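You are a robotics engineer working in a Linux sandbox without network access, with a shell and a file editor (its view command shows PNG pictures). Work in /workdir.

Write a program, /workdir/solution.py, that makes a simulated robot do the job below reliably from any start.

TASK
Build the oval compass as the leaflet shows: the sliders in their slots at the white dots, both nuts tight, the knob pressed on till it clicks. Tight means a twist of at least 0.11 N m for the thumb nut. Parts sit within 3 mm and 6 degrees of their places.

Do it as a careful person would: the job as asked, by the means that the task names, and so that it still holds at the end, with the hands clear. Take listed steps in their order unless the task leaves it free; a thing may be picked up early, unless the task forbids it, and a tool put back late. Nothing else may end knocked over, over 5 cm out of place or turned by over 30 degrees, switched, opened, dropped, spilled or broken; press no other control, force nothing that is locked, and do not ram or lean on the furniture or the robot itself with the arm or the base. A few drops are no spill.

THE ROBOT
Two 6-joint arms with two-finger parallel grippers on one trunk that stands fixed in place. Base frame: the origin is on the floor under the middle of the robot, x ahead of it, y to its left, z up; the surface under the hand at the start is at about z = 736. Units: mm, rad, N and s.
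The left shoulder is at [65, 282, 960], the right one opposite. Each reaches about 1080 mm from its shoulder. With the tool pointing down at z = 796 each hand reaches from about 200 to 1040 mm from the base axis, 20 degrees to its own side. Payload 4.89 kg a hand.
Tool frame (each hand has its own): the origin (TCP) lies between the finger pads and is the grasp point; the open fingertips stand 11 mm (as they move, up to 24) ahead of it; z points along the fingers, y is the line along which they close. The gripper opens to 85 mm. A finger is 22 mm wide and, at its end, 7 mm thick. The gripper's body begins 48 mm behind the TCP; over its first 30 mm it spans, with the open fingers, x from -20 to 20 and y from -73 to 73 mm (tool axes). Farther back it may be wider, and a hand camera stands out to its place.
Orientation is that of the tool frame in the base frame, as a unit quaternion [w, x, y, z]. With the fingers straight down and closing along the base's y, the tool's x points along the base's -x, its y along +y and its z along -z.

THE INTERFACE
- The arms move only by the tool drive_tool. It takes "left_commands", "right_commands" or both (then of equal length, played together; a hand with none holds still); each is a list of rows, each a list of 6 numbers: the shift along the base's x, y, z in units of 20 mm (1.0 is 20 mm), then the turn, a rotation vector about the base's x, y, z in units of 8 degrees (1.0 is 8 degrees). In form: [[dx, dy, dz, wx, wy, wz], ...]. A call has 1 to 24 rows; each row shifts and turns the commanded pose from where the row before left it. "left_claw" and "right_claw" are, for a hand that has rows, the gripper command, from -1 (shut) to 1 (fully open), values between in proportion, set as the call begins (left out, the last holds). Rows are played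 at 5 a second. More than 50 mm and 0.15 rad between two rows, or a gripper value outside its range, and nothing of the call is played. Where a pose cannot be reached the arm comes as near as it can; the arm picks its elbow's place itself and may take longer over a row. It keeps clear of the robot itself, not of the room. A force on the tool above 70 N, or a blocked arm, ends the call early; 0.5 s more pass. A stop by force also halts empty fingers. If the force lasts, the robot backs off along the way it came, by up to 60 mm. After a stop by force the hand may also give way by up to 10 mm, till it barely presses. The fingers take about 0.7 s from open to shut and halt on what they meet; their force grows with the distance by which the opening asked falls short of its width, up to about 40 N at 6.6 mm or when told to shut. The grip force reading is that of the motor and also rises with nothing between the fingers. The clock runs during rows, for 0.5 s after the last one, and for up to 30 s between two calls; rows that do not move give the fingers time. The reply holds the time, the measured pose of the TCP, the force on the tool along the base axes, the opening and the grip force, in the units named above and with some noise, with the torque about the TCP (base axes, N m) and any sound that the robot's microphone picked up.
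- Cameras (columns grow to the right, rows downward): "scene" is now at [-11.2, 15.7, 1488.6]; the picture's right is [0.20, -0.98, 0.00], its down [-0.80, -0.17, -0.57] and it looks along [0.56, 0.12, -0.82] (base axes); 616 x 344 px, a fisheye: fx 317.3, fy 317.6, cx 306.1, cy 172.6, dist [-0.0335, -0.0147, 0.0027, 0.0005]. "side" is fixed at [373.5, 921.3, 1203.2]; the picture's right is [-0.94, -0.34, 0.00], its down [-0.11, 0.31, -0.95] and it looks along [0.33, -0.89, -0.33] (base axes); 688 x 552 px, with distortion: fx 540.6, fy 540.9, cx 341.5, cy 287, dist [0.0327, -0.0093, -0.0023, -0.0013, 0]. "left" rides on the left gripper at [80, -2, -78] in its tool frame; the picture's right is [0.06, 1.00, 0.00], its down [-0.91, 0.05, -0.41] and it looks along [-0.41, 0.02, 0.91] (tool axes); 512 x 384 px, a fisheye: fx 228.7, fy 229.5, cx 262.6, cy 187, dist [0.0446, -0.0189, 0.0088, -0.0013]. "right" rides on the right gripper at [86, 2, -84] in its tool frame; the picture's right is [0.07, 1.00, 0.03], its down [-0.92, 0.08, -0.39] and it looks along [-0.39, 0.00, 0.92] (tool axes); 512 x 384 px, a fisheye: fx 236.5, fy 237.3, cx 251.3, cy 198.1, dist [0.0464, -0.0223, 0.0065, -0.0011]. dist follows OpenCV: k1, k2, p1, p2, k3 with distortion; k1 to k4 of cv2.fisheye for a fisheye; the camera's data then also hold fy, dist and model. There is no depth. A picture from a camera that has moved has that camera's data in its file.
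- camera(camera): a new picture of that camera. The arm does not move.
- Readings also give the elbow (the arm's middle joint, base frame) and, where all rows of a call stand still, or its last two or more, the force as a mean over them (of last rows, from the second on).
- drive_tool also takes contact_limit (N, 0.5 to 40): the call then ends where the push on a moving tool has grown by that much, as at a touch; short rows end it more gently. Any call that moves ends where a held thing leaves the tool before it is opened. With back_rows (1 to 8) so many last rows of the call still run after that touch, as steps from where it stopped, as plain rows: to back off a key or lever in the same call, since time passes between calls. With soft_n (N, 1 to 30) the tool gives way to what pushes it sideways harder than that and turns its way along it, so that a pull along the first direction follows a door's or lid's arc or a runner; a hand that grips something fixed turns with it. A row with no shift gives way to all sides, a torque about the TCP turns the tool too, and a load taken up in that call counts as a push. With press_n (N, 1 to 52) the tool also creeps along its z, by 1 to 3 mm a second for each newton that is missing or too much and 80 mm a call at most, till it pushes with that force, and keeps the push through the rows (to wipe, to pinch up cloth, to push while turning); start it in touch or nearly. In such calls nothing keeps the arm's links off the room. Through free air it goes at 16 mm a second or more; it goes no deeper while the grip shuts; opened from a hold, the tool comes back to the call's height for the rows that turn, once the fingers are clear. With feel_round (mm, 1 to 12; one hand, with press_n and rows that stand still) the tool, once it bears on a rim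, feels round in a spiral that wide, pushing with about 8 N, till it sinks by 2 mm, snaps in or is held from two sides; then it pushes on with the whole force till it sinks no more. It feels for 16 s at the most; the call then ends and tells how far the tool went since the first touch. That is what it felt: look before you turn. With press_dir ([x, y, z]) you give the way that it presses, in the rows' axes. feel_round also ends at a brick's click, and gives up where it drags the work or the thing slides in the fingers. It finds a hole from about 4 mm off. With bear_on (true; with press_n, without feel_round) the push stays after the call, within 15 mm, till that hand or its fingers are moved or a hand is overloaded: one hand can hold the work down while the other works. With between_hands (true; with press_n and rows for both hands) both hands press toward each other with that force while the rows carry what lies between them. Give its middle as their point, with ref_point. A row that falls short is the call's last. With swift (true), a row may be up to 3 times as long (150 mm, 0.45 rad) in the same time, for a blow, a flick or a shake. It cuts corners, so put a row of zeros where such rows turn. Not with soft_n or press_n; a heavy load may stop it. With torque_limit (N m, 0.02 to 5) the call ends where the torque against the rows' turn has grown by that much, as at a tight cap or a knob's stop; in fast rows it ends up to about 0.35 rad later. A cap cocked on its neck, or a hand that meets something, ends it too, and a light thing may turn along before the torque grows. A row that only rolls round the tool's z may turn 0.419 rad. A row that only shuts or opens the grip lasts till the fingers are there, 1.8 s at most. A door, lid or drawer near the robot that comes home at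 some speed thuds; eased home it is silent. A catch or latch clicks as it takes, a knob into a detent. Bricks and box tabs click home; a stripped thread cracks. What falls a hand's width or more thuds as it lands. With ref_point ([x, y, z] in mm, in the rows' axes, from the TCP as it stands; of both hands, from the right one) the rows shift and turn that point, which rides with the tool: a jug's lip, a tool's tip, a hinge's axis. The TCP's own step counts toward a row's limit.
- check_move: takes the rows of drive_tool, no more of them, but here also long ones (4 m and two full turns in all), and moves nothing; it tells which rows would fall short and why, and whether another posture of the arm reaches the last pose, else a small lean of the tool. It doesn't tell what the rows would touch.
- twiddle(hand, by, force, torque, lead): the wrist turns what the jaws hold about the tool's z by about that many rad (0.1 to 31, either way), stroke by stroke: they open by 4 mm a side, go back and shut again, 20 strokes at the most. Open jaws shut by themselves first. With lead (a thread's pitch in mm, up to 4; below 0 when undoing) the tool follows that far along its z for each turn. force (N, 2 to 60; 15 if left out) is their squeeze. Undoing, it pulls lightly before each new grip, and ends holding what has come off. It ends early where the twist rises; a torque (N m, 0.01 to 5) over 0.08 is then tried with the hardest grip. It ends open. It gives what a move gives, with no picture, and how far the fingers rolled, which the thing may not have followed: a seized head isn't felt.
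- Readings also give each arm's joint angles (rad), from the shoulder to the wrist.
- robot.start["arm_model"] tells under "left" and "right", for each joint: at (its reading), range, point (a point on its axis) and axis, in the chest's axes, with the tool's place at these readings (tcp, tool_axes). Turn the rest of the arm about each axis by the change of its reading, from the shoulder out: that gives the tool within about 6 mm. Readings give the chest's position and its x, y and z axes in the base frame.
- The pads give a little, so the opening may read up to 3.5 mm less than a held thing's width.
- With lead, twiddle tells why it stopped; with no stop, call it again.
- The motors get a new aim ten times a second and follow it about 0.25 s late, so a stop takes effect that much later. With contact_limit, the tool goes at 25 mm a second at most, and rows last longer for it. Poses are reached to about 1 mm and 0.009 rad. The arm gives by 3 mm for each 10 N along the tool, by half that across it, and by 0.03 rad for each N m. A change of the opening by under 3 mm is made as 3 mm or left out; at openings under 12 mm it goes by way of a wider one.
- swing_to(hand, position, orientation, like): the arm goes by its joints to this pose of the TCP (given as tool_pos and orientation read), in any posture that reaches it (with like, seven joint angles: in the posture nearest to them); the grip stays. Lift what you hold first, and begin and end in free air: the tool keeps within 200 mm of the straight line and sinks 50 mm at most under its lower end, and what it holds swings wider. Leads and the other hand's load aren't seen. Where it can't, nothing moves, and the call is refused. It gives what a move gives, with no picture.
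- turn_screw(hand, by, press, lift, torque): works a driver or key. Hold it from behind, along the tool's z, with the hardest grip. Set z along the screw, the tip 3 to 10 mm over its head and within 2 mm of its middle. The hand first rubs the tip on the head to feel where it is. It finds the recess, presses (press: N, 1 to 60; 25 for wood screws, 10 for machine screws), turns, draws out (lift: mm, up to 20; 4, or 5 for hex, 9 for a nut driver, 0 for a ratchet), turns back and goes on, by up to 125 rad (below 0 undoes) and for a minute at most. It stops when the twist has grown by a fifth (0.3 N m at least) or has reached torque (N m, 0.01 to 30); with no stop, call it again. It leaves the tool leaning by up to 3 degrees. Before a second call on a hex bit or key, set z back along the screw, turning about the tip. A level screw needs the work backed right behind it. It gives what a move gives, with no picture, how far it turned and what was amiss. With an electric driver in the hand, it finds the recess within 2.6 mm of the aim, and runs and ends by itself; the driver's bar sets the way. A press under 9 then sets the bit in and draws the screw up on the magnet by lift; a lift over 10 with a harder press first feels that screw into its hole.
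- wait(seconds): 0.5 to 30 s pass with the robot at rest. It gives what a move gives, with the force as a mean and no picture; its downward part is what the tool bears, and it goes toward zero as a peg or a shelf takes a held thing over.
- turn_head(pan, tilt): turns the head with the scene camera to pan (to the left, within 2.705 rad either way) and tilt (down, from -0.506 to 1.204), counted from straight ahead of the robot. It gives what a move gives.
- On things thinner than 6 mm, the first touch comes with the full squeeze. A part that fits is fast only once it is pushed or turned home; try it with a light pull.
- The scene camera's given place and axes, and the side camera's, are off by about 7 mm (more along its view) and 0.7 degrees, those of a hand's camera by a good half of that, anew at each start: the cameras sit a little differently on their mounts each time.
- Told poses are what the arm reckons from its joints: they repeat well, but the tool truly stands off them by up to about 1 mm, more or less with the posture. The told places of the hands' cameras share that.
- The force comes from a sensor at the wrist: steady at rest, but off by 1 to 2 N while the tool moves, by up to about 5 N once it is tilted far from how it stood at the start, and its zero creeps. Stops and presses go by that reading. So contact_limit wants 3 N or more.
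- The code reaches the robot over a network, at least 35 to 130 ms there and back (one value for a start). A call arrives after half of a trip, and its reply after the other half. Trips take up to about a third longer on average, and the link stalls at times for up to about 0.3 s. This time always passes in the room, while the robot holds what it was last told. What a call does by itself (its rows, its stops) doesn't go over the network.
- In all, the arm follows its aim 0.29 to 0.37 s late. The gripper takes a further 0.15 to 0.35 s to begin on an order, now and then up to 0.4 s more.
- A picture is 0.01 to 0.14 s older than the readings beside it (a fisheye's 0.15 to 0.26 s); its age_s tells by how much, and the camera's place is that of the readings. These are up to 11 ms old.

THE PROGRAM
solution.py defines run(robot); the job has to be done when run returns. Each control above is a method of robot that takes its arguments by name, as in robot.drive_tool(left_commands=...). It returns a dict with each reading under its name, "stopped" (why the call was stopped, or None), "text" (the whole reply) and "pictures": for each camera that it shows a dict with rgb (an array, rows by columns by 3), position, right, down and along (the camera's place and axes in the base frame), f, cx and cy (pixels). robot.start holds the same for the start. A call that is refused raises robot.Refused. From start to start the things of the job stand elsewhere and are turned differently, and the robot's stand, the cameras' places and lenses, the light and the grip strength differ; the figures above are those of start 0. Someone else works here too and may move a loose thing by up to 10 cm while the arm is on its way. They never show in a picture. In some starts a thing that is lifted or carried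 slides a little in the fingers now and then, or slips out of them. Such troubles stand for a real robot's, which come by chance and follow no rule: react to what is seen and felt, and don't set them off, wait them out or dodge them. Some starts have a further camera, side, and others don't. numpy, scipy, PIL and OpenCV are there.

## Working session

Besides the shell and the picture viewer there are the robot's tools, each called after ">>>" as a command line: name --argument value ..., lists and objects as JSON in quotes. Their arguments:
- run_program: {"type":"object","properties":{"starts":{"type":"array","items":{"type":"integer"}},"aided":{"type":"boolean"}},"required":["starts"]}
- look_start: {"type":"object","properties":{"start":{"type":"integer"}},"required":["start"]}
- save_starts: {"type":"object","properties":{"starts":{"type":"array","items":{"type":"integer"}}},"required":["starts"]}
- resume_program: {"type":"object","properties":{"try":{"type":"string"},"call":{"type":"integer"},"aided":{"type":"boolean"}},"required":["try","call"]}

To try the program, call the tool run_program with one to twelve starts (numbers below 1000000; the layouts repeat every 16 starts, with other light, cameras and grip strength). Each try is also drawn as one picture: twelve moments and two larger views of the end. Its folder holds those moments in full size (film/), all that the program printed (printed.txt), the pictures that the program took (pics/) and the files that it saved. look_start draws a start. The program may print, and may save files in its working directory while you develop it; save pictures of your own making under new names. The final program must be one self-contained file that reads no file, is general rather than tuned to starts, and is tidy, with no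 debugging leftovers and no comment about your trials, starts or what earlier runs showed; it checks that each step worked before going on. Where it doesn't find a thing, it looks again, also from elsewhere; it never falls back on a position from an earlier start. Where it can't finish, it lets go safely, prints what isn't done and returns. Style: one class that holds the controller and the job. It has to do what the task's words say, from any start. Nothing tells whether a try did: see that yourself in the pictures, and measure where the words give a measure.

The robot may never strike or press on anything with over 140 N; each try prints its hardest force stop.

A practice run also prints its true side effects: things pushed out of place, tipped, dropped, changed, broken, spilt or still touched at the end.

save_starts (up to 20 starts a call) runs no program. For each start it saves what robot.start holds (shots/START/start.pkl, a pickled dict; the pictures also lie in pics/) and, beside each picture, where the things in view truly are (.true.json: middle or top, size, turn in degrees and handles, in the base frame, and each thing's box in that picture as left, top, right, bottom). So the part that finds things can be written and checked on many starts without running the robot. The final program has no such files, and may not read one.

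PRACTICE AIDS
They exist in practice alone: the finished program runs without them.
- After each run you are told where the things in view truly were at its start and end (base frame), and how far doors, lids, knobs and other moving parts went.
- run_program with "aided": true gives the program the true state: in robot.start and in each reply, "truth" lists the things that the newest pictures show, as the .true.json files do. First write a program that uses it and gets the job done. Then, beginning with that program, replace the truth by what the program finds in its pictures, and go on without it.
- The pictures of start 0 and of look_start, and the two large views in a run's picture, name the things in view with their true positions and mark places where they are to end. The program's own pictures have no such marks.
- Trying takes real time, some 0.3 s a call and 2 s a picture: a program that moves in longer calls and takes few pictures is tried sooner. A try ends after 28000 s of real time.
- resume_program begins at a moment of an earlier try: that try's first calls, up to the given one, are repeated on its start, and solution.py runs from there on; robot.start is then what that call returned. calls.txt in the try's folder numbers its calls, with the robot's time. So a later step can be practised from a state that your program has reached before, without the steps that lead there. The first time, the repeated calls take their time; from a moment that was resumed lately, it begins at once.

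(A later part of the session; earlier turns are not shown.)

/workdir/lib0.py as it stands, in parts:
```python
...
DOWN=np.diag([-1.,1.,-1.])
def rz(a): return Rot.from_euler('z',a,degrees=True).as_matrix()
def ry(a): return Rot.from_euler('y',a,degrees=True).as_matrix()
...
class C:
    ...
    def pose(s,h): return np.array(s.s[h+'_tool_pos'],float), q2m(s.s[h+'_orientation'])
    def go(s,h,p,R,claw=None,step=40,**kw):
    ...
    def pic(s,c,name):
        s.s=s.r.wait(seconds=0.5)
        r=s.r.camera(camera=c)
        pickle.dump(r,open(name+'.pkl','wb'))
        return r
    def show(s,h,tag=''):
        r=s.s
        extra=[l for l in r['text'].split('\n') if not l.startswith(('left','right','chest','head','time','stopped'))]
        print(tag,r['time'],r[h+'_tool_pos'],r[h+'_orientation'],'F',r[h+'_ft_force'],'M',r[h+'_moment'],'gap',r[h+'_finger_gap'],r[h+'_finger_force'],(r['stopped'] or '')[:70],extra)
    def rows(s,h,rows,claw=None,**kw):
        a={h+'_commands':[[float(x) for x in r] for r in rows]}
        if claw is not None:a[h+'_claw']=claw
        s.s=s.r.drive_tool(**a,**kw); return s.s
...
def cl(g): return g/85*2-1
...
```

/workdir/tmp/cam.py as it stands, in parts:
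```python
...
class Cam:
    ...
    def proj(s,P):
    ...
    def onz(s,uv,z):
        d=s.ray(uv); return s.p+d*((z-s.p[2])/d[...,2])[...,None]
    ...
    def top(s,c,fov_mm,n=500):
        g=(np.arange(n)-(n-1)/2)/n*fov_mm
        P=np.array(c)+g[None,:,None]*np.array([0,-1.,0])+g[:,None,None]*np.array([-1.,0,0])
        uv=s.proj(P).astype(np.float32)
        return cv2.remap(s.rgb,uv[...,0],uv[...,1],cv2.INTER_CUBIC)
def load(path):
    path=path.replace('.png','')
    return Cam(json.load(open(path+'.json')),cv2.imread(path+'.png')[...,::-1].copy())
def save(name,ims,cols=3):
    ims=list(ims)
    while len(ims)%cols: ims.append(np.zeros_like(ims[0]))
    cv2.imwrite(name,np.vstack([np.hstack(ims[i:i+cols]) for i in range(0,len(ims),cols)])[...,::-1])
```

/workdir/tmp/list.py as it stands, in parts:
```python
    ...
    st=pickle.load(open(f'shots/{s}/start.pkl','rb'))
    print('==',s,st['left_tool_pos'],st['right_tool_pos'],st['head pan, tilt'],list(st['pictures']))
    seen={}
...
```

>>> run_program --starts '[0]' --aided true

```text
start 0: the program ran to its end; ended at 45 s after 19 calls; force stops 0; side effects: none; picture: runs/007_start0/film.png
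truly, at the start (base frame, mm): slotted disc middle [915.0, 199.0, 744.0], turned -2.0 degrees; stud slider middle [778.0, 159.0, 751.0], turned -134.0 degrees; stud slider middle [506.0, 56.0, 751.0], turned 107.0 degrees; drawing arm middle [604.0, 100.0, 745.0], turned -100.0 degrees; collared pencil middle [904.0, 25.0, 792.0], turned -118.0 degrees; thumb nut middle [817.0, -25.0, 743.0], turned 115.0 degrees; thumb nut middle [631.0, -87.0, 743.0], turned -121.0 degrees; guide knob middle [686.0, 127.0, 745.0], turned -164.0 degrees; arm rest middle [786.0, 323.0, 744.0], turned -80.0 degrees; stem cap middle [719.0, 476.0, 762.0], turned -87.0 degrees; stem cap middle [763.0, 478.0, 762.0], turned -87.0 degrees; stem cap middle [717.0, 512.0, 762.0], turned -87.0 degrees; set case middle [726.0, -381.0, 740.0], turned -89.0 degrees; stem cap middle [761.0, 514.0, 762.0], turned -87.0 degrees; lead tube middle [853.0, 480.0, 778.0], turned -85.0 degrees; peg block middle [739.0, 513.0, 747.0], turned -87.0 degrees
truly, at the end (base frame, mm): slotted disc middle [542.0, 324.0, 744.0], turned 50.0 degrees; stud slider middle [778.0, 159.0, 751.0], turned -134.0 degrees; stud slider middle [506.0, 56.0, 751.0], turned 107.0 degrees; drawing arm middle [604.0, 100.0, 745.0], turned -100.0 degrees; collared pencil middle [904.0, 25.0, 792.0], turned -118.0 degrees; thumb nut middle [817.0, -25.0, 743.0], turned 115.0 degrees; thumb nut middle [631.0, -87.0, 743.0], turned -121.0 degrees; guide knob middle [686.0, 127.0, 745.0], turned -164.0 degrees; stem cap middle [719.0, 476.0, 762.0], turned -87.0 degrees; arm rest middle [786.0, 323.0, 744.0], turned -80.0 degrees; stem cap middle [717.0, 512.0, 762.0], turned -87.0 degrees; stem cap middle [763.0, 478.0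, 762.0], turned -87.0 degrees; peg block middle [739.0, 513.0, 747.0], turned -87.0 degrees; stem cap middle [715.0, 548.0, 762.0], turned -87.0 degrees; set case middle [726.0, -381.0, 740.0], turned -89.0 degrees; stem cap middle [761.0, 514.0, 762.0], turned -87.0 degrees
above 7.6 [880.7, 200.6, 790.8] [-0.001, 0.718, 0.696, -0.001] F [0.2, 0.6, 0.5] M [-0.09, 0.02, 0.01] gap 62.4 0.1  []
down 11.4 [880.9, 200.3, 764.3] [0.001, 0.718, 0.696, 0.002] F [0.1, 0.5, 0.7] M [-0.08, 0.06, 0.02] gap 62.4 0.0 stopped in row 16 (left hand): the force on the tool changed by as muc []
grip 16.2 [880.8, 201.4, 766.7] [0.002, 0.718, 0.696, 0.002] F [0.0, 0.6, 1.1] M [0.01, 0.19, 0.0] gap 54.0 39.2  []
lift 19.2 [880.3, 201.3, 805.9] [0.001, 0.718, 0.696, 0.001] F [0.2, 0.1, -2.3] M [-0.02, 0.08, -0.02] gap 54.0 39.5  []
   T slotted disc [913.0, 199.0, 783.0] -2.0 0 [774.0, 792.0]
moved 36.4 [519.5, 300.0, 805.9] [-0.001, 0.342, 0.94, -0.001] F [0.7, 0.2, -2.5] M [-0.09, 0.14, 0.01] gap 54.0 39.4  []
   T slotted disc [542.0, 324.0, 783.0] 50.0 1 [773.0, 792.0]
down 40.4 [519.8, 300.2, 767.6] [0.002, 0.341, 0.94, -0.001] F [0.7, 0.7, -1.8] M [-0.17, 0.16, 0.0] gap 54.0 39.8 stopped in row 16 (left hand): the force on the tool changed by as muc []
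open 42.0 [519.9, 300.2, 767.7] [0.002, 0.341, 0.94, -0.001] F [0.7, 0.3, 0.0] M [-0.07, 0.1, -0.01] gap 60.4 0.0  []
```

```bash
cd /workdir; cat lib0.py > solution.py; cat >> solution.py <<'E'
def run(robot):
    c=C(robot); log=[]
    D=np.array([583,26,762.])
    park={'left':[500,380,1000],'right':[500,-380,1000]}
    for h in park: c.go(h,park[h],DOWN)
    for h,base in (('left',-25),('right',25)):
        for i,(yaw,hh,tilt,off) in enumerate([(0,150,0,(0,0)),(-70,70,0,(-20,0)),(-140,110,15,(-60,30)),(-70,160,-20,(0,-50)),(0,70,20,(-40,0)),(70,70,0,(-20,0)),(140,110,-15,(-30,-30)),(70,160,10,(-100,60)),(0,80,-25,(0,0))]):
            R=rz(yaw+base)@ry(tilt)@DOWN
            p=D+[0,0,hh]+rz(yaw+base)@DOWN@np.array([off[0],off[1],0])
            c.go(h,p,R); c.pic(h,f'cal_{h}{i}')
        c.go(h,[480,150,820],DOWN,claw=cl(20))
        c.go(h,[480,150,780],DOWN)
        c.go(h,[480,150,755],DOWN,step=1.5,contact_limit=3); c.show(h,'touch')
        c.go(h,[480,150,830],DOWN)
        c.go(h,[555,0,830],DOWN)
        c.go(h,[555,0,770],DOWN,step=2,contact_limit=3); c.show(h,'touch top')
        c.go(h,[555,0,840],DOWN)
        if h=='left':
            rng=np.random.default_rng(0)
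            log.append(('start',None,c.s))
            for size in (1,3,8):
                for i in range(5):
                    d=np.r_[rng.choice([-1,1],3)*size/20,rng.choice([-1,1],3)*size*0.4/8]
                    c.rows(h,[d,Z,-d,Z]); log.append((f'detour{size}',d,c.s))
            for i in range(6):
                c.rows(h,[[0,0,-.1,0,0,0]]); log.append(('down2',None,c.s))
            for ax in (0,1):
              for i in range(8):
                d=np.zeros(6); d[ax]=0.0125
                c.rows(h,[d]); log.append((f'ax{ax}',None,c.s))
        c.go(h,park[h],DOWN)
    pickle.dump(log,open('log.pkl','wb'))
E
```

```text
(no output)
```

>>> run_program --starts '[14]'

```text
start 14: the program ran to its end; ended at 156 s after 109 calls; force stops 0; side effects: none; picture: runs/008_start14/film.png
truly, at the start (base frame, mm): slotted disc middle [583.0, 26.0, 754.0], turned -14.0 degrees; stud slider middle [664.0, -72.0, 760.0], turned 120.0 degrees; stud slider middle [718.0, -104.0, 760.0], turned 63.0 degrees; drawing arm middle [877.0, -10.0, 754.0], turned -1.0 degrees; collared pencil middle [915.0, -150.0, 798.0], turned -62.0 degrees; thumb nut middle [789.0, -124.0, 753.0], turned 100.0 degrees; thumb nut middle [633.0, -126.0, 753.0], turned 60.0 degrees; guide knob middle [735.0, 25.0, 758.0], turned -68.0 degrees; set case middle [654.0, -465.0, 751.0], turned -100.0 degrees; set case middle [649.0, -576.0, 751.0], turned -85.0 degrees; case lid middle [870.0, -508.0, 753.0], turned -81.0 degrees; arm rest middle [803.0, 228.0, 755.0], turned -108.0 degrees; stem cap middle [713.0, 425.0, 773.0], turned -125.0 degrees; stem cap middle [676.0, 450.0, 773.0], turned -125.0 degrees; stem cap middle [733.0, 455.0, 773.0],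 turned -125.0 degrees; stem cap middle [697.0, 480.0, 773.0], turned -125.0 degrees
truly, at the end (base frame, mm): slotted disc middle [583.0, 26.0, 754.0], turned -14.0 degrees; stud slider middle [664.0, -72.0, 760.0], turned 120.0 degrees; stud slider middle [718.0, -104.0, 760.0], turned 63.0 degrees; drawing arm middle [877.0, -10.0, 754.0], turned -1.0 degrees; collared pencil middle [915.0, -150.0, 798.0], turned -62.0 degrees; thumb nut middle [789.0, -124.0, 753.0], turned 100.0 degrees; thumb nut middle [633.0, -126.0, 753.0], turned 60.0 degrees; guide knob middle [735.0, 25.0, 758.0], turned -68.0 degrees; stem cap middle [676.0, 450.0, 773.0], turned -125.0 degrees; set case middle [654.0, -465.0, 751.0], turned -100.0 degrees; stem cap middle [713.0, 425.0, 773.0], turned -125.0 degrees; stem cap middle [697.0, 480.0, 773.0], turned -125.0 degrees; stem cap middle [733.0, 455.0, 773.0], turned -125.0 degrees; peg block middle [715.0, 467.0, 758.0], turned -125.0 degrees; stem cap middle [718.0, 509.0, 773.0], turned -125.0 degrees; set case middle [649.0, -576.0, 751.0], turned -85.0 degrees
touch 44.6 [480.0, 149.9, 769.1] [-0.003, 0.0, 1.0, 0.001] F [0.5, 0.1, 1.0] M [-0.01, 0.05, 0.0] gap 19.8 0.0 stopped in row 10 (left hand): the force on the tool changed by as muc []
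touch top 53.2 [555.4, 0.0, 785.1] [0.001, 0.0, 1.0, -0.001] F [-0.5, -0.2, 0.8] M [0.05, -0.04, 0.0] gap 19.8 0.1 stopped in row 24 (left hand): the force on the tool changed by as muc []
touch 143.2 [480.4, 149.2, 769.9] [-0.001, -0.002, 1.0, 0.001] F [-0.1, 0.3, 0.2] M [-0.03, -0.02, 0.01] gap 20.5 0.1 stopped in row 10 (right hand): the force on the tool changed by as mu []
touch top 151.7 [555.2, 0.5, 785.9] [-0.001, -0.002, 1.0, -0.002] F [-0.3, 0.7, 0.6] M [-0.1, -0.06, 0.01] gap 20.5 0.1 stopped in row 24 (right hand): the force on the tool changed by as mu []
```

```bash
cd /workdir; cat > tmp/cal.py <<'E'
import sys;sys.path.insert(0,'tmp')
from cam import *
import pickle
from scipy.spatial.transform import Rotation as Rot
from scipy.optimize import least_squares
d='runs/008_start14/'
q2m=lambda q:Rot.from_quat([q[1],q[2],q[3],q[0]]).as_matrix()
def dots(c):
    im=c.rgb.astype(np.float32)
    teal=(np.minimum(im[...,1],im[...,2])-im[...,0])/(im.max(2)+20)>0.25
    n,lab,st,_=cv2.connectedComponentsWithStats((~teal).astype(np.uint8),connectivity=4)
    out=[]
    for i in range(1,n):
        x,y,w,h,a=st[i]
        if not 8<a<400 or im[lab==i].mean()<110: continue
        m=cv2.dilate((lab==i).astype(np.uint8),np.ones((5,5)))>0
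        ring=(cv2.dilate(m.astype(np.uint8),np.ones((3,3)))>0)&~m
        g=im@np.array([.299,.587,.114])
        lo=np.median(g[ring]);hi=np.percentile(g[lab==i],70)
        wgt=np.clip(((g-lo)/(hi-lo)-.2)/.6,0,1)*m
        ys,xs=np.mgrid[:384,:512]
        out.append(((wgt*xs).sum()/wgt.sum(),(wgt*ys).sum()/wgt.sum()))
    return np.array(out)
def calib(h,verbose=True):
    cams=[Cam(pickle.load(open(d+f'cal_{h}{i}.pkl','rb'))['pictures'][h]) for i in range(9)]
    P0=cams[0].onz(dots(cams[0]),762); P0=P0[np.linalg.norm(P0[:,:2]-[583,26],axis=1)<60]
    obs=[]
    for i,c in enumerate(cams):
        for uv in dots(c):
            e=np.linalg.norm(P0-c.onz(uv,762),axis=1)
            if e.min()<13: obs.append((i,e.argmin(),uv))
    import copy
    def cor(c,x):
        c=copy.copy(c);c.p=c.p+c.R@x[:3];c.R=c.R@Rot.from_rotvec(x[3:6]/100).as_matrix()
        if len(x)>18: c.f*=1+x[18]/100;c.fy*=1+x[18]/100
        if len(x)>19: c.cx+=x[19];c.cy+=x[20]
        return c
    def res(x):
        P=x[6:18].reshape(4,3)
        return np.concatenate([cor(cams[i],x).proj(P[j])-uv for i,j,uv in obs])
    for extra in (3,1,0):
        r=least_squares(res,np.r_[np.zeros(6),P0.ravel(),np.zeros(extra)],loss='soft_l1',f_scale=.3)
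        sd=np.sqrt(np.diag(np.linalg.inv(r.jac.T@r.jac)))*r.fun.std()
        if verbose:print(h,len(obs),'rms',r.fun.std().round(3),r.x[:6].round(2),r.x[18:].round(2),'sd',sd[:6].round(2),sd[18:].round(2),'z',r.x[8:18:3].round(2))
    if verbose:print(r.x[6:18].reshape(4,3).round(2))
    return [cor(c,r.x) for c in cams],r.x[6:18].reshape(4,3)
if __name__=='__main__':
    for h in ('left','right'): calib(h)
    for t,dd,s in pickle.load(open(d+'log.pkl','rb')):
        print(t,s['left_tool_pos'],(Rot.from_matrix(q2m(s['left_orientation'])@np.diag([-1.,1,-1])).as_rotvec()*1000).round())
E
python3 tmp/cal.py
```

```text
left 36 rms 0.092 [ 1.96 -3.48  5.71  0.02 -0.74 -0.12] [-0.31 -2.04 -0.68] sd [0.11 0.11 0.3  0.3  0.38 0.08] [0.15 0.88 0.63] z [760.72 760.63 760.56 760.6 ]
left 36 rms 0.095 [ 2.1  -3.45  5.69 -0.29  0.13  0.01] [-0.33] sd [0.1  0.12 0.31 0.07 0.06 0.05] [0.16] z [760.69 760.6  760.58 760.6 ]
left 36 rms 0.098 [ 2.19 -3.31  5.08 -0.21  0.08  0.02] [] sd [0.09 0.1  0.12 0.06 0.05 0.05] [] z [760.68 760.59 760.58 760.59]
[[559.42  -9.85 760.68]
 [586.42 -16.63 760.59]
 [614.89  31.57 760.58]
 [608.1    4.59 760.59]]
right 37 rms 1.935 [-1.1   2.54  8.9  -0.79 -1.62 -1.1 ] [ 0.2  -4.45  0.89] sd [1.81 2.41 6.3  6.7  8.96 1.63] [ 3.22 22.26 15.54] z [761.67 761.7  761.76 761.78]
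right 37 rms 1.934 [-0.99  2.69  8.93 -0.32  0.17 -0.83] [0.28] sd [1.68 2.34 6.47 1.27 1.01 0.94] [3.3] z [761.78 761.78 761.79 761.8 ]
right 37 rms 1.937 [-1.03  2.56  9.44 -0.39  0.2  -0.84] [] sd [1.61 1.81 2.07 0.92 0.96 0.93] [] z [761.79 761.79 761.8  761.82]
[[560.14  -9.6  761.79]
 [587.26 -16.41 761.79]
 [609.05   4.84 761.8 ]
 [615.83  31.88 761.82]]
start [555.1, 0.5, 840.1] [-2. -4.  0.]
detour1 [555.0, 0.4, 839.9] [-4. -2. -2.]
detour1 [554.8, 0.2, 839.7] [-4. -2.  0.]
detour1 [554.9, 0.4, 839.8] [6. 2. 0.]
detour1 [554.9, 0.5, 839.8] [ 4.  4. -2.]
detour1 [554.8, 0.5, 839.9] [-6.  2.  8.]
detour3 [555.4, 0.1, 840.1] [-2.  0. -2.]
detour3 [554.6, 0.8, 840.1] [-2. -2.  0.]
detour3 [555.0, 0.6, 839.9] [-2. -2.  0.]
detour3 [554.6, 0.8, 840.0] [-2.  0.  0.]
detour3 [555.0, 0.7, 839.7] [ 0.  2. -2.]
detour8 [555.2, 0.2, 839.8] [ 0.  2. -2.]
detour8 [554.8, 0.2, 839.9] [ 0. -2.  4.]
detour8 [555.1, 0.1, 840.2] [2. 0. 4.]
detour8 [555.0, 0.3, 840.4] [ 0. -2.  0.]
detour8 [555.0, 0.7, 839.8] [-4.  2.  4.]
down2 [554.8, 0.5, 837.7] [-4.  2.  4.]
down2 [554.6, 0.4, 835.8] [-4.  2.  4.]
down2 [554.8, 0.4, 833.4] [-4.  2.  4.]
down2 [554.6, 0.7, 831.7] [-4.  2.  4.]
down2 [554.8, 0.8, 829.7] [-4.  2.  4.]
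down2 [554.8, 0.3, 827.5] [-4.  2.  4.]
ax0 [554.8, 0.3, 827.5] [-4.  2.  4.]
ax0 [554.8, 0.3, 827.5] [-4.  2.  4.]
ax0 [555.7, 0.7, 827.6] [-4.  2.  4.]
ax0 [555.7, 0.7, 827.5] [-4.  2.  4.]
ax0 [555.7, 0.7, 827.5] [-4.  2.  4.]
ax0 [555.7, 0.7, 827.5] [-4.  2.  4.]
ax0 [555.7, 0.7, 827.5] [-4.  2.  4.]
ax0 [557.0, -0.1, 827.7] [-4.  2.  4.]
ax1 [557.0, -0.1, 827.5] [-4.  2.  4.]
ax1 [556.5, 0.8, 827.6] [-4.  2.  4.]
ax1 [556.5, 0.8, 827.6] [-4.  2.  4.]
ax1 [556.6, 0.8, 827.6] [-4.  2.  4.]
ax1 [556.5, 0.8, 827.6] [-4.  2.  4.]
ax1 [556.5, 1.9, 827.5] [-4.  2.  4.]
ax1 [556.6, 1.9, 827.6] [-4.  2.  4.]
ax1 [556.6, 1.9, 827.6] [-4.  2.  4.]
```

```bash
cd /workdir; cat > tmp/col.py <<'E'
import sys;sys.path.insert(0,'tmp')
from cam import *
import pickle,glob,os,collections
S=collections.defaultdict(list)
tops=[]
for s in sorted(map(int,os.listdir('shots'))):
    st=pickle.load(open(f'shots/{s}/start.pkl','rb'))
    for h in ('left','right','scene'):
        c=Cam(st['pictures'][h]); T=json.load(open(f'shots/{s}/pics/000_{h}.true.json'))['things']
        im=cv2.GaussianBlur(c.rgb.astype(np.float32),(0,0),.7)
        if not T: continue
        z0=min(t['foot_top_z'][0] for t in T)
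        if h=='scene':
            if s in(0,2,5,6,9,14): tops.append(c.top([750,100,z0],1100,440))
            continue
        g=np.stack(np.meshgrid(np.arange(500,850,10),np.arange(-200,200,10)),-1).reshape(-1,2)
        uv=c.proj(np.c_[g,np.full(len(g),z0)]).round().astype(int); uv=uv[(np.hypot(*(uv-[256,192]).T)<185)]
        tb=np.median(im[uv[:,1],uv[:,0]],0); S['table'].append((tb,tb))
        for t in T:
            p=np.array(t['centre']); n=t['name']
            if n=='slotted disc': p=p+[-45,-50,0]
            if n=='stud slider': p[2]-=6
            if n=='drawing arm': p[2]-=3
            if n=='collared pencil': p[2]+=20
            u=c.proj(p)
            if np.hypot(*(u-[256,192]))>230 or not 3<u[1]<245: continue
            S[n].append((im[int(round(u[1])),int(round(u[0]))],tb))
for n,v in S.items():
    v=np.array(v)+4; a=np.log(v[...,0]/v[...,1]); b=np.log(v[...,2]/v[...,1]); l=np.log(v.mean(2))
    P=lambda x:np.percentile(x,[2,15,50,85,98]).round(2)
    if len(v)>5:print(f'{n:16s}',len(v),'a',P(a[:,0]),'b',P(b[:,0]),'\n      da',P(a[:,0]-a[:,1]),'db',P(b[:,0]-b[:,1]),'dl',P(l[:,0]-l[:,1]), 'v',np.exp(P(l[:,0])).round()[[0,2,4]])
save('tmp/a.png',tops)
E
python3 tmp/col.py
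```

```text
table            72 a [-0.36 -0.32 -0.25 -0.18 -0.11] b [-0.3  -0.23 -0.15 -0.08 -0.03] 
      da [0. 0. 0. 0. 0.] db [0. 0. 0. 0. 0.] dl [0. 0. 0. 0. 0.] v [ 71. 101. 138.]
slotted disc     46 a [-1.62 -1.35 -1.07 -0.62  0.09] b [-0.34 -0.18 -0.06  0.05  0.17] 
      da [-1.42 -1.11 -0.8  -0.42  0.25] db [-0.18  0.01  0.08  0.19  0.27] dl [-0.52  0.08  0.19  0.42  0.5 ] v [ 63. 124. 179.]
stud slider      124 a [-0.19 -0.1  -0.04  0.    0.06] b [-0.18 -0.11 -0.05  0.    0.09] 
      da [0.07 0.16 0.2  0.26 0.29] db [0.02 0.05 0.1  0.15 0.21] dl [-0.1   0.26  0.53  0.71  0.87] v [ 82. 174. 252.]
drawing arm      43 a [0.23 0.36 0.51 0.64 0.7 ] b [-1.37 -0.97 -0.72 -0.56 -0.37] 
      da [0.48 0.59 0.72 0.92 1.  ] db [-1.18 -0.82 -0.55 -0.37 -0.18] dl [0.05 0.22 0.4  0.54 0.66] v [107. 150. 185.]
thumb nut        94 a [-0.28 -0.13 -0.06  0.01  0.06] b [-0.18 -0.1  -0.03  0.04  0.17] 
      da [-0.01  0.13  0.19  0.25  0.29] db [0.03 0.06 0.13 0.19 0.24] dl [-1.37 -0.92 -0.51 -0.27 -0.08] v [ 26.  59. 105.]
guide knob       55 a [0.1  0.86 1.14 1.4  1.55] b [-0.82 -0.29  0.08  0.3   0.53] 
      da [0.39 1.08 1.4  1.66 1.76] db [-0.75 -0.09  0.23  0.49  0.74] dl [-0.8  -0.28  0.06  0.27  0.37] v [ 53. 108. 150.]
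arm rest         31 a [0.06 0.1  0.16 0.21 0.25] b [-0.54 -0.44 -0.37 -0.29 -0.25] 
      da [0.31 0.34 0.42 0.48 0.52] db [-0.35 -0.28 -0.21 -0.12 -0.05] dl [0.06 0.15 0.32 0.4  0.48] v [104. 130. 171.]
stem cap         130 a [0.15 0.38 0.8  1.2  1.47] b [-0.5  -0.38 -0.24 -0.03  0.29] 
      da [0.41 0.64 1.03 1.46 1.74] db [-0.32 -0.22 -0.06  0.1   0.4 ] dl [-0.37 -0.22 -0.02  0.19  0.37] v [ 72. 103. 148.]
lead tube        10 a [-0.83 -0.59  0.41  0.55  0.58] b [-1.06 -0.79  0.53  0.74  0.87] 
      da [-0.54 -0.35  0.68  0.78  0.87] db [-0.89 -0.58  0.72  0.93  1.03] dl [-0.43 -0.41 -0.28 -0.12 -0.11] v [51. 79. 97.]
peg block        21 a [0.01 0.13 0.17 0.31 0.58] b [-0.53 -0.43 -0.32 -0.24 -0.07] 
      da [0.32 0.35 0.42 0.56 0.92] db [-0.32 -0.27 -0.17 -0.09  0.09] dl [0.01 0.09 0.27 0.36 0.41] v [ 89. 133. 174.]
set case         45 a [0.05 0.15 0.58 0.85 0.89] b [-2.1  -1.56  0.29  0.5   0.57] 
      da [0.33 0.4  0.87 1.08 1.13] db [-2.05 -1.4   0.44  0.64  0.75] dl [0.02 0.19 0.39 0.52 0.69] v [105. 148. 209.]
```

View /workdir/tmp/a.png

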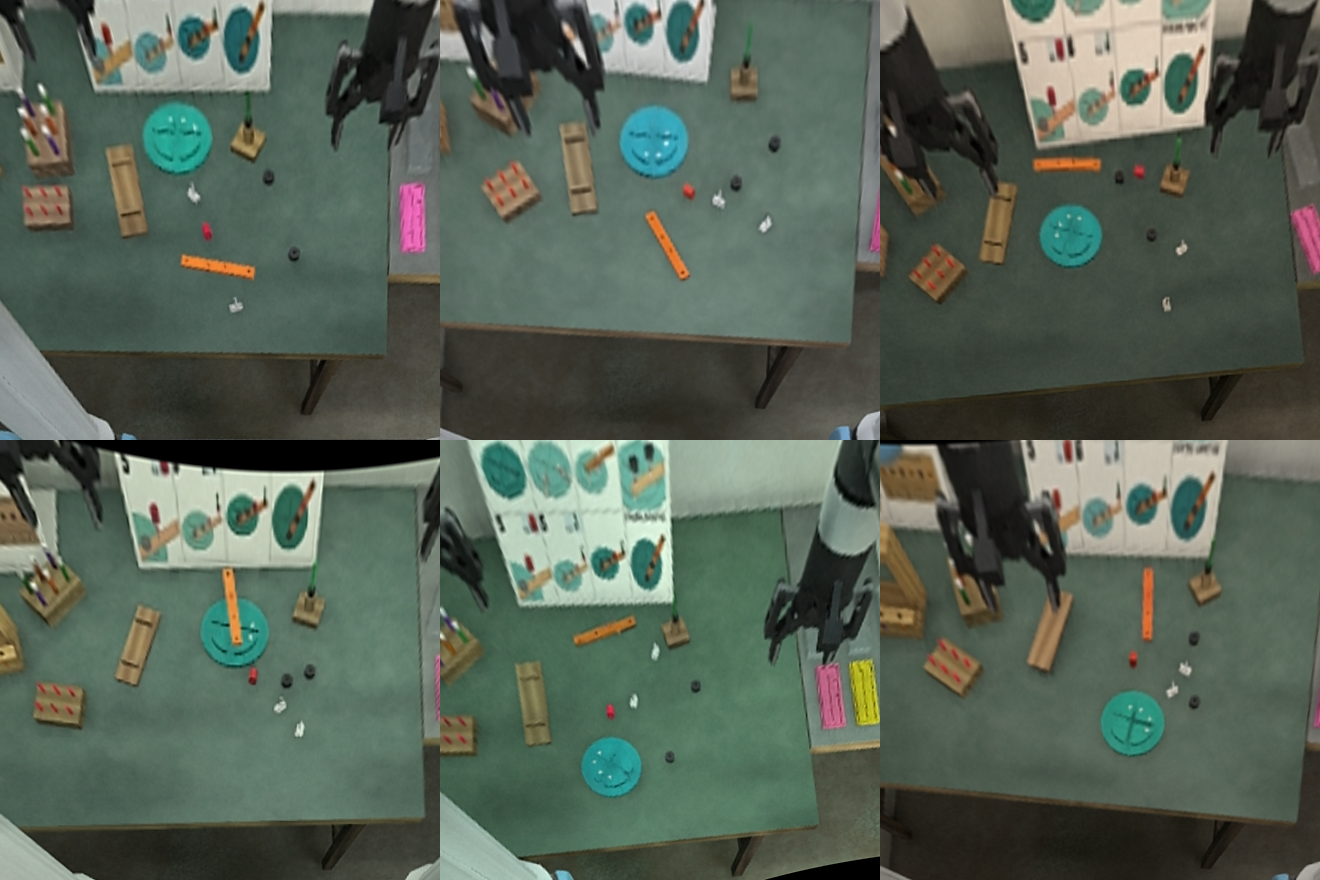

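```bash
cd /workdir; cat lib0.py > solution.py; cat >> solution.py <<'E'
def run(robot):
    c=C(robot); h='right'; T=746
    c.go('left',[500,380,1000],DOWN)
    def view(name,tgt,yaw,tilt,tz,fwd):
        R=rz(yaw)@ry(tilt)@DOWN
        p=np.array([tgt[0],tgt[1],T+tz])+rz(yaw)@[fwd,0,0]
        p0,R0=c.pose(h)
        c.go(h,[p0[0],p0[1],T+150],R0); c.go(h,[p[0],p[1],T+150],R); c.go(h,p,R); c.pic(h,name)
    view('s0',(664,-72),30,-50,70,50); view('s1',(664,-72),-60,-50,70,45);view('s2',(664,-72),30,10,55,50)
    view('n0',(633,-126),30,-50,62,40)
    view('k0',(735,25),-60,-50,66,40); view('k1',(735,25),30,0,60,20)
    view('d0',(583-55*.97,26+55*.24),-14,-50,66,50)
    view('a0',(850,-10),20,0,60,0); view('a1',(880,-10),20,-15,60,60); view('a2',(860,-10),20,-50,70,40)
    # pencil
    R=rz(20)@DOWN
    p0,R0=c.pose(h); c.go(h,[p0[0],p0[1],T+150],R0)
    c.go(h,[915,-150,T+150],R,claw=cl(25));c.pic(h,'p0')
    c.go(h,[915,-150,T+85],R); c.rows(h,[Z],claw=-1); c.show(h,'pencil'); c.pic(h,'p1')
    c.go(h,[915,-150,T+88],R); c.show(h,'pull')
    c.go(h,[915,-150,T+125],R,step=5); c.show(h,'pulled'); c.pic(h,'p2')
    c.go(h,[600,-20,T+200],R); c.pic(h,'p3')
    RL=rz(-90)@ry(-60)@DOWN
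    c.go('left',[600,150,T+165],RL); c.go('left',[600,15,T+165],RL); c.pic('left','p4'); c.go('left',[600,250,T+200],RL)
    c.go(h,[915,-150,T+125],R); c.go(h,[915,-150,T+85],R,step=3,contact_limit=5); c.show(h,'back'); c.rows(h,[Z],claw=cl(40)); c.go(h,[915,-150,T+150],R)
    c.go(h,[633,-126,T+150],R); c.go(h,[633,-126,T+30],R); c.rows(h,[Z],claw=-1); c.show(h,'nut');c.pic(h,'n1')
    c.go(h,[633,-126,T+150],R);c.go(h,[600,-20,T+190],R)
    c.go('left',[600,150,T+165],RL); c.go('left',[600,20,T+165],RL); c.pic('left','n2'); c.go('left',[600,250,T+200],RL)
    c.go(h,[633,-126,T+150],R); c.go(h,[633,-126,T+30.5],R); c.rows(h,[Z],claw=cl(40));c.go(h,[633,-126,T+150],R)
E
```

```text
(no output)
```

>>> run_program --starts '[14]'

```text
start 14: the program ran to its end; ended at 125 s after 91 calls; force stops 0; side effects: none; picture: runs/009_start14/film.png
truly, at the start (base frame, mm): slotted disc middle [583.0, 26.0, 754.0], turned -14.0 degrees; stud slider middle [664.0, -72.0, 760.0], turned 120.0 degrees; stud slider middle [718.0, -104.0, 760.0], turned 63.0 degrees; drawing arm middle [877.0, -10.0, 754.0], turned -1.0 degrees; collared pencil middle [915.0, -150.0, 798.0], turned -62.0 degrees; thumb nut middle [789.0, -124.0, 753.0], turned 100.0 degrees; thumb nut middle [633.0, -126.0, 753.0], turned 60.0 degrees; guide knob middle [735.0, 25.0, 758.0], turned -68.0 degrees; set case middle [654.0, -465.0, 751.0], turned -100.0 degrees; set case middle [649.0, -576.0, 751.0], turned -85.0 degrees; case lid middle [870.0, -508.0, 753.0], turned -81.0 degrees; arm rest middle [803.0, 228.0, 755.0], turned -108.0 degrees; stem cap middle [713.0, 425.0, 773.0], turned -125.0 degrees; stem cap middle [676.0, 450.0, 773.0], turned -125.0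 degrees; stem cap middle [733.0, 455.0, 773.0], turned -125.0 degrees; stem cap middle [697.0, 480.0, 773.0], turned -125.0 degrees
truly, at the end (base frame, mm): slotted disc middle [583.0, 26.0, 754.0], turned -14.0 degrees; stud slider middle [664.0, -72.0, 760.0], turned 120.0 degrees; stud slider middle [718.0, -104.0, 760.0], turned 63.0 degrees; drawing arm middle [877.0, -10.0, 754.0], turned -1.0 degrees; collared pencil middle [915.0, -150.0, 798.0], turned -61.0 degrees; thumb nut middle [789.0, -124.0, 753.0], turned 100.0 degrees; thumb nut middle [632.0, -126.0, 753.0], turned 61.0 degrees; guide knob middle [735.0, 25.0, 758.0], turned -68.0 degrees; stem cap middle [713.0, 425.0, 773.0], turned -125.0 degrees; stem cap middle [676.0, 450.0, 773.0], turned -125.0 degrees; arm rest middle [803.0, 228.0, 755.0], turned -108.0 degrees; stem cap middle [733.0, 455.0, 773.0], turned -125.0 degrees; stem cap middle [697.0, 480.0, 773.0], turned -125.0 degrees; peg block middle [715.0, 467.0, 758.0], turned -125.0 degrees; pencil holder middle [915.0, -150.0, 764.0], turned -62.0 degrees; stem cap middle [754.0, 484.0, 773.0], turned -125.0 degrees
pencil 76.4 [915.0, -150.3, 831.4] [0.0, -0.176, 0.984, 0.001] F [-0.1, 0.3, 0.1] M [-0.02, -0.01, 0.02] gap 7.2 37.7  []
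pull 78.6 [914.8, -150.2, 833.4] [0.0, -0.171, 0.985, 0.001] F [1.0, 0.8, 0.0] M [-0.11, 0.11, 0.0] gap 7.2 38.7  []
pulled 81.0 [915.0, -149.9, 871.2] [0.001, -0.176, 0.984, 0.001] F [0.0, 0.2, -0.6] M [-0.04, 0.01, -0.03] gap 7.2 38.3  []
back 101.0 [914.9, -150.4, 831.3] [-0.001, -0.176, 0.984, 0.0] F [-0.4, -0.2, 1.3] M [0.02, -0.04, 0.02] gap 7.2 38.5  []
nut 109.0 [633.3, -125.9, 776.3] [-0.001, -0.175, 0.985, 0.003] F [0.2, 0.0, 0.3] M [0.04, 0.01, 0.01] gap 24.3 38.7  []
```

```bash
cd /workdir; cat > tmp/v9.py <<'E'
import sys;sys.path.insert(0,'tmp')
from cam import *
import pickle
from scipy.spatial.transform import Rotation as Rot
X={'left':np.array([2.19,-3.31,5.08,-0.21,0.08,0.02]),'right':np.array([-1.03,2.56,9.44,-0.39,0.2,-0.84])}
def L(n,d='runs/009_start14'):
    r=pickle.load(open(f'{d}/{n}.pkl','rb'));h=list(r['pictures'])[0]
    c=Cam(r['pictures'][h]);x=X[h];c.p=c.p+c.R@x[:3];c.R=c.R@Rot.from_rotvec(x[3:6]/100).as_matrix();c.r=r;return c
def elev(c,ctr,fov,n=480,T=746,grid=5):
    # vertical plane through ctr, facing the camera; ticks are heights over T
    a=np.array(ctr,float)-c.p;a[2]=0;a/=np.linalg.norm(a);r=np.cross(a,[0,0,1.])
    g=(np.arange(n)-(n-1)/2)/n*fov
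    P=np.array(ctr)+g[None,:,None]*r+g[:,None,None]*np.array([0,0,-1.])
    uv=c.proj(P).astype(np.float32)
    im=cv2.remap(c.rgb,uv[...,0],uv[...,1],cv2.INTER_CUBIC); im=(255*(im/255.)**.7).astype(np.uint8)
    for z in range(-50,300):
        y=int(round((ctr[2]-T-z)/fov*n+(n-1)/2))
        if z%grid==0:
            im[y:y+1,::6]=(255,255,0) if y>=0 else 0; cv2.putText(im,str(z),(2,y-2),0,.4,(255,255,0))
    for x in range(-50,51,grid):
        u=int(round(x/fov*n+(n-1)/2))
        if 0<=u<n: im[::6,u]=(255,255,0)
    return im
if __name__=='__main__':
    print(L('p4').r['right_tool_pos'],L('n2').r['right_tool_pos'])
    save('tmp/a.png',[elev(L('s0'),[664,-72,761],40),elev(L('s1'),[664,-72,759],40),elev(L('k0'),[735,25,759],40),elev(L('p4'),[600,-20,746+160],80),elev(L('n2'),[600,-20,746+166],40),elev(L('a2'),[894,-10,746+12],40)])
E
python3 tmp/v9.py
```

```text
Traceback (most recent call last):
  File "/workdir/tmp/v9.py", line 25, in <module>
    print(L('p4').r['right_tool_pos'],L('n2').r['right_tool_pos'])
          ~~~~~~~~~^^^^^^^^^^^^^^^^^^
KeyError: 'right_tool_pos'
```

View /workdir/tmp/a.png

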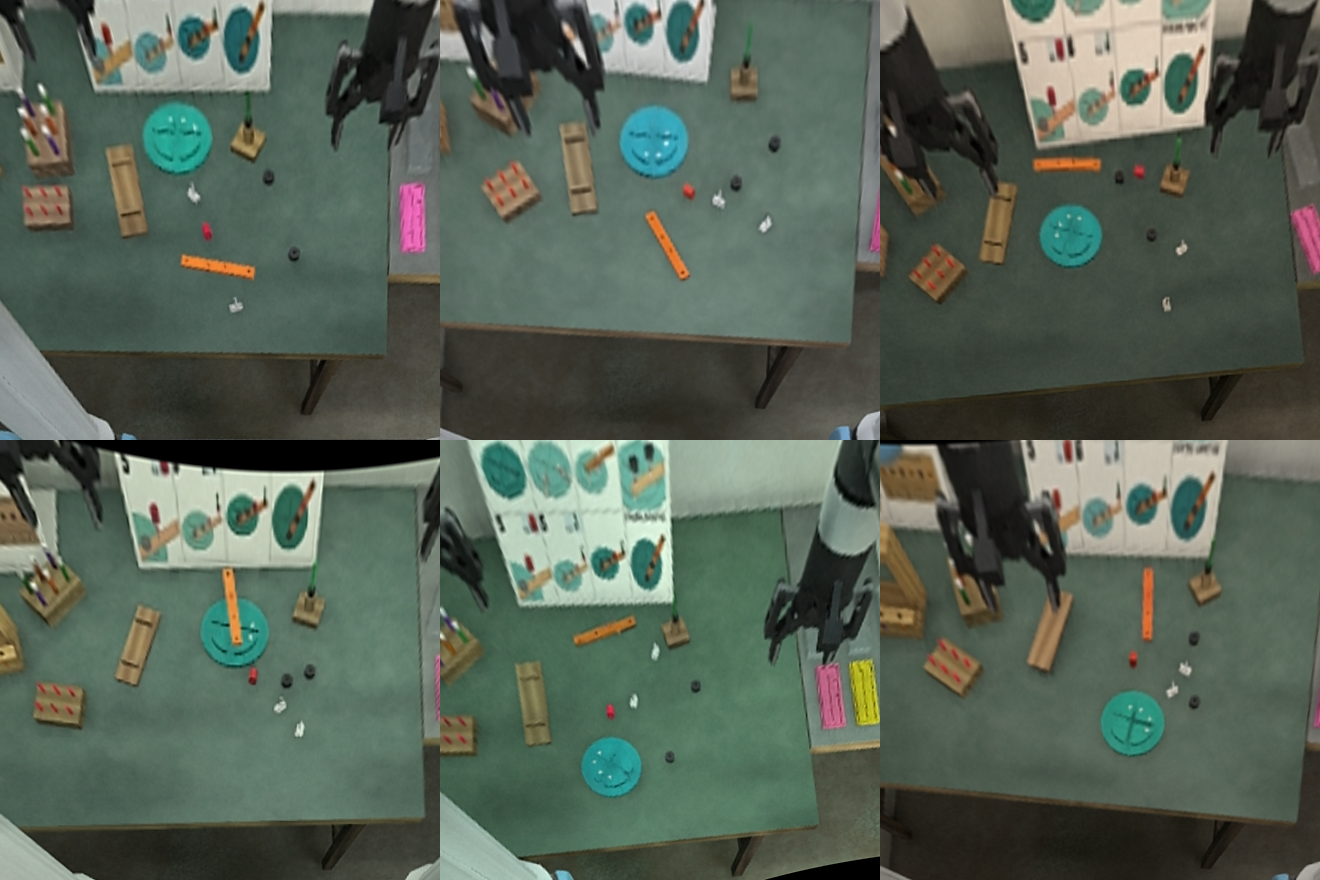

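```bash
cd /workdir; sed -i "/print(L('p4')/d" tmp/v9.py; python3 tmp/v9.py && echo ok
```

```text
ok
```

View /workdir/tmp/a.png

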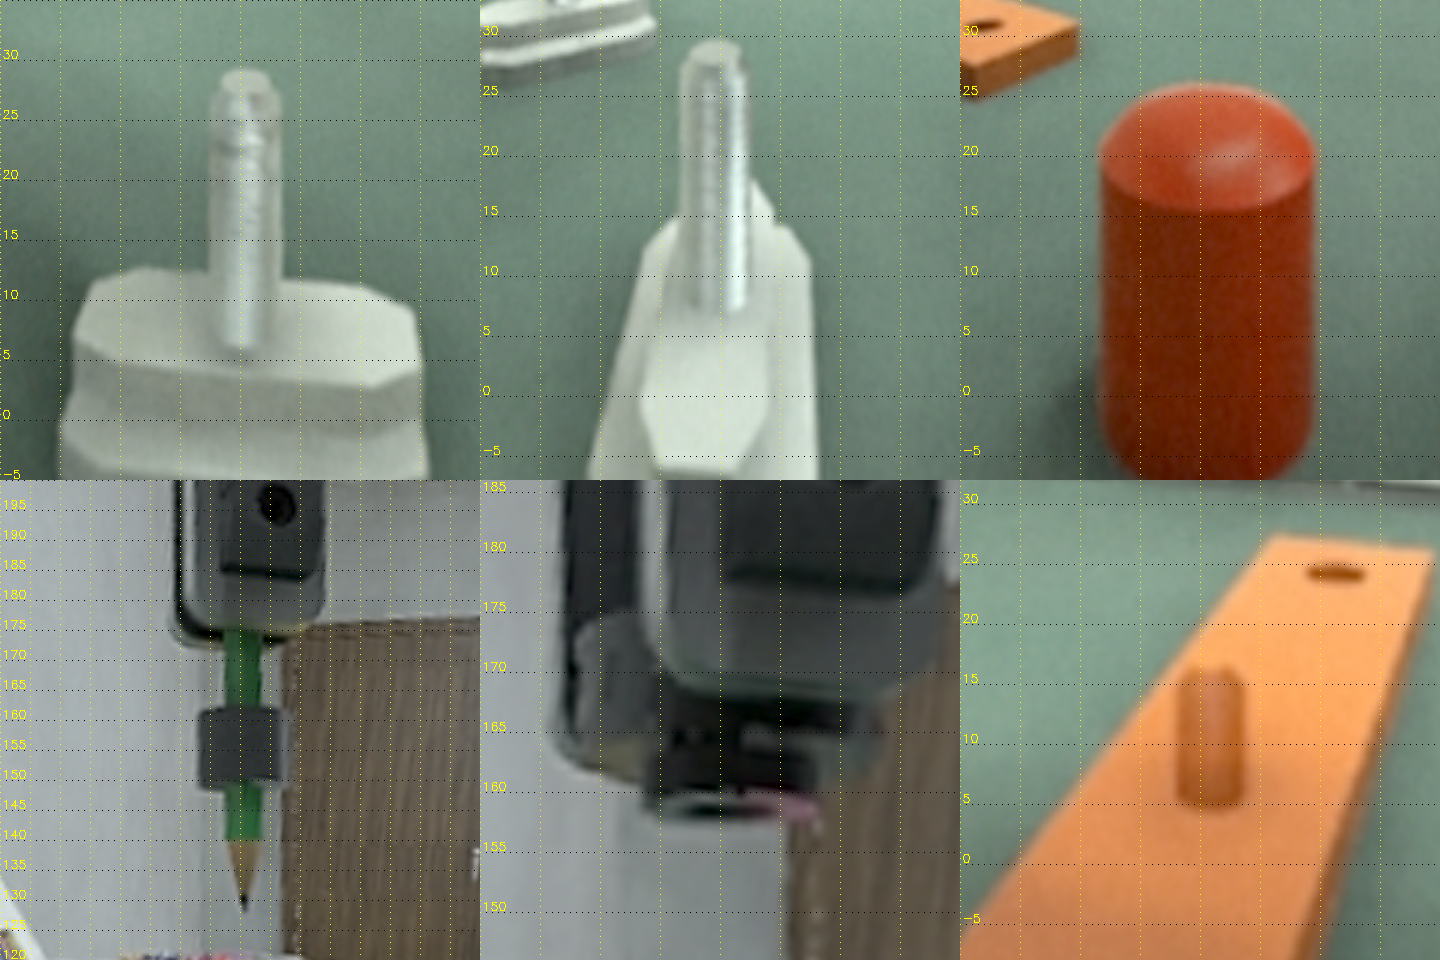

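```bash
cd /workdir; cat > tmp/v9b.py <<'E'
from v9 import *
def plan(c,ctr,yaw,fx,fy,s,grid=5):
    gx=(np.arange(int(fx*s))-(fx*s-1)/2)/s;gy=(np.arange(int(fy*s))-(fy*s-1)/2)/s
    a=np.radians(yaw);ex=np.array([np.cos(a),np.sin(a),0]);ey=np.array([np.sin(a),-np.cos(a),0])
    uv=c.proj(np.array(ctr)+gx[None,:,None]*ex+gy[:,None,None]*ey).astype(np.float32)
    im=cv2.remap(c.rgb,uv[...,0],uv[...,1],cv2.INTER_CUBIC)
    for x in range(-100,101,grid):
        u=int(round(x*s+(fx*s-1)/2));v=int(round(x*s+(fy*s-1)/2))
        if 0<=u<im.shape[1]: im[::5,u]=(255,255,0); cv2.putText(im,str(x),(u+1,10),0,.35,(255,255,0))
        if 0<=v<im.shape[0]: im[v,::5]=(255,255,0)
    return im
a=plan(L('a1'),[877,-10,752],-1,180,35,8)
b=np.hstack([plan(L('s2'),[664,-72,754.5],120,40,40,12),plan(L('d0'),[583-48*.97,26+48*.243,761.8],-14.1,40,40,12),elev(L('d0'),[583-54*.97,26+54*.243,757],40,grid=2)])
save('tmp/a.png',[np.vstack([a,b])],1)
E
python3 tmp/v9b.py
```

```text
(no output)
```

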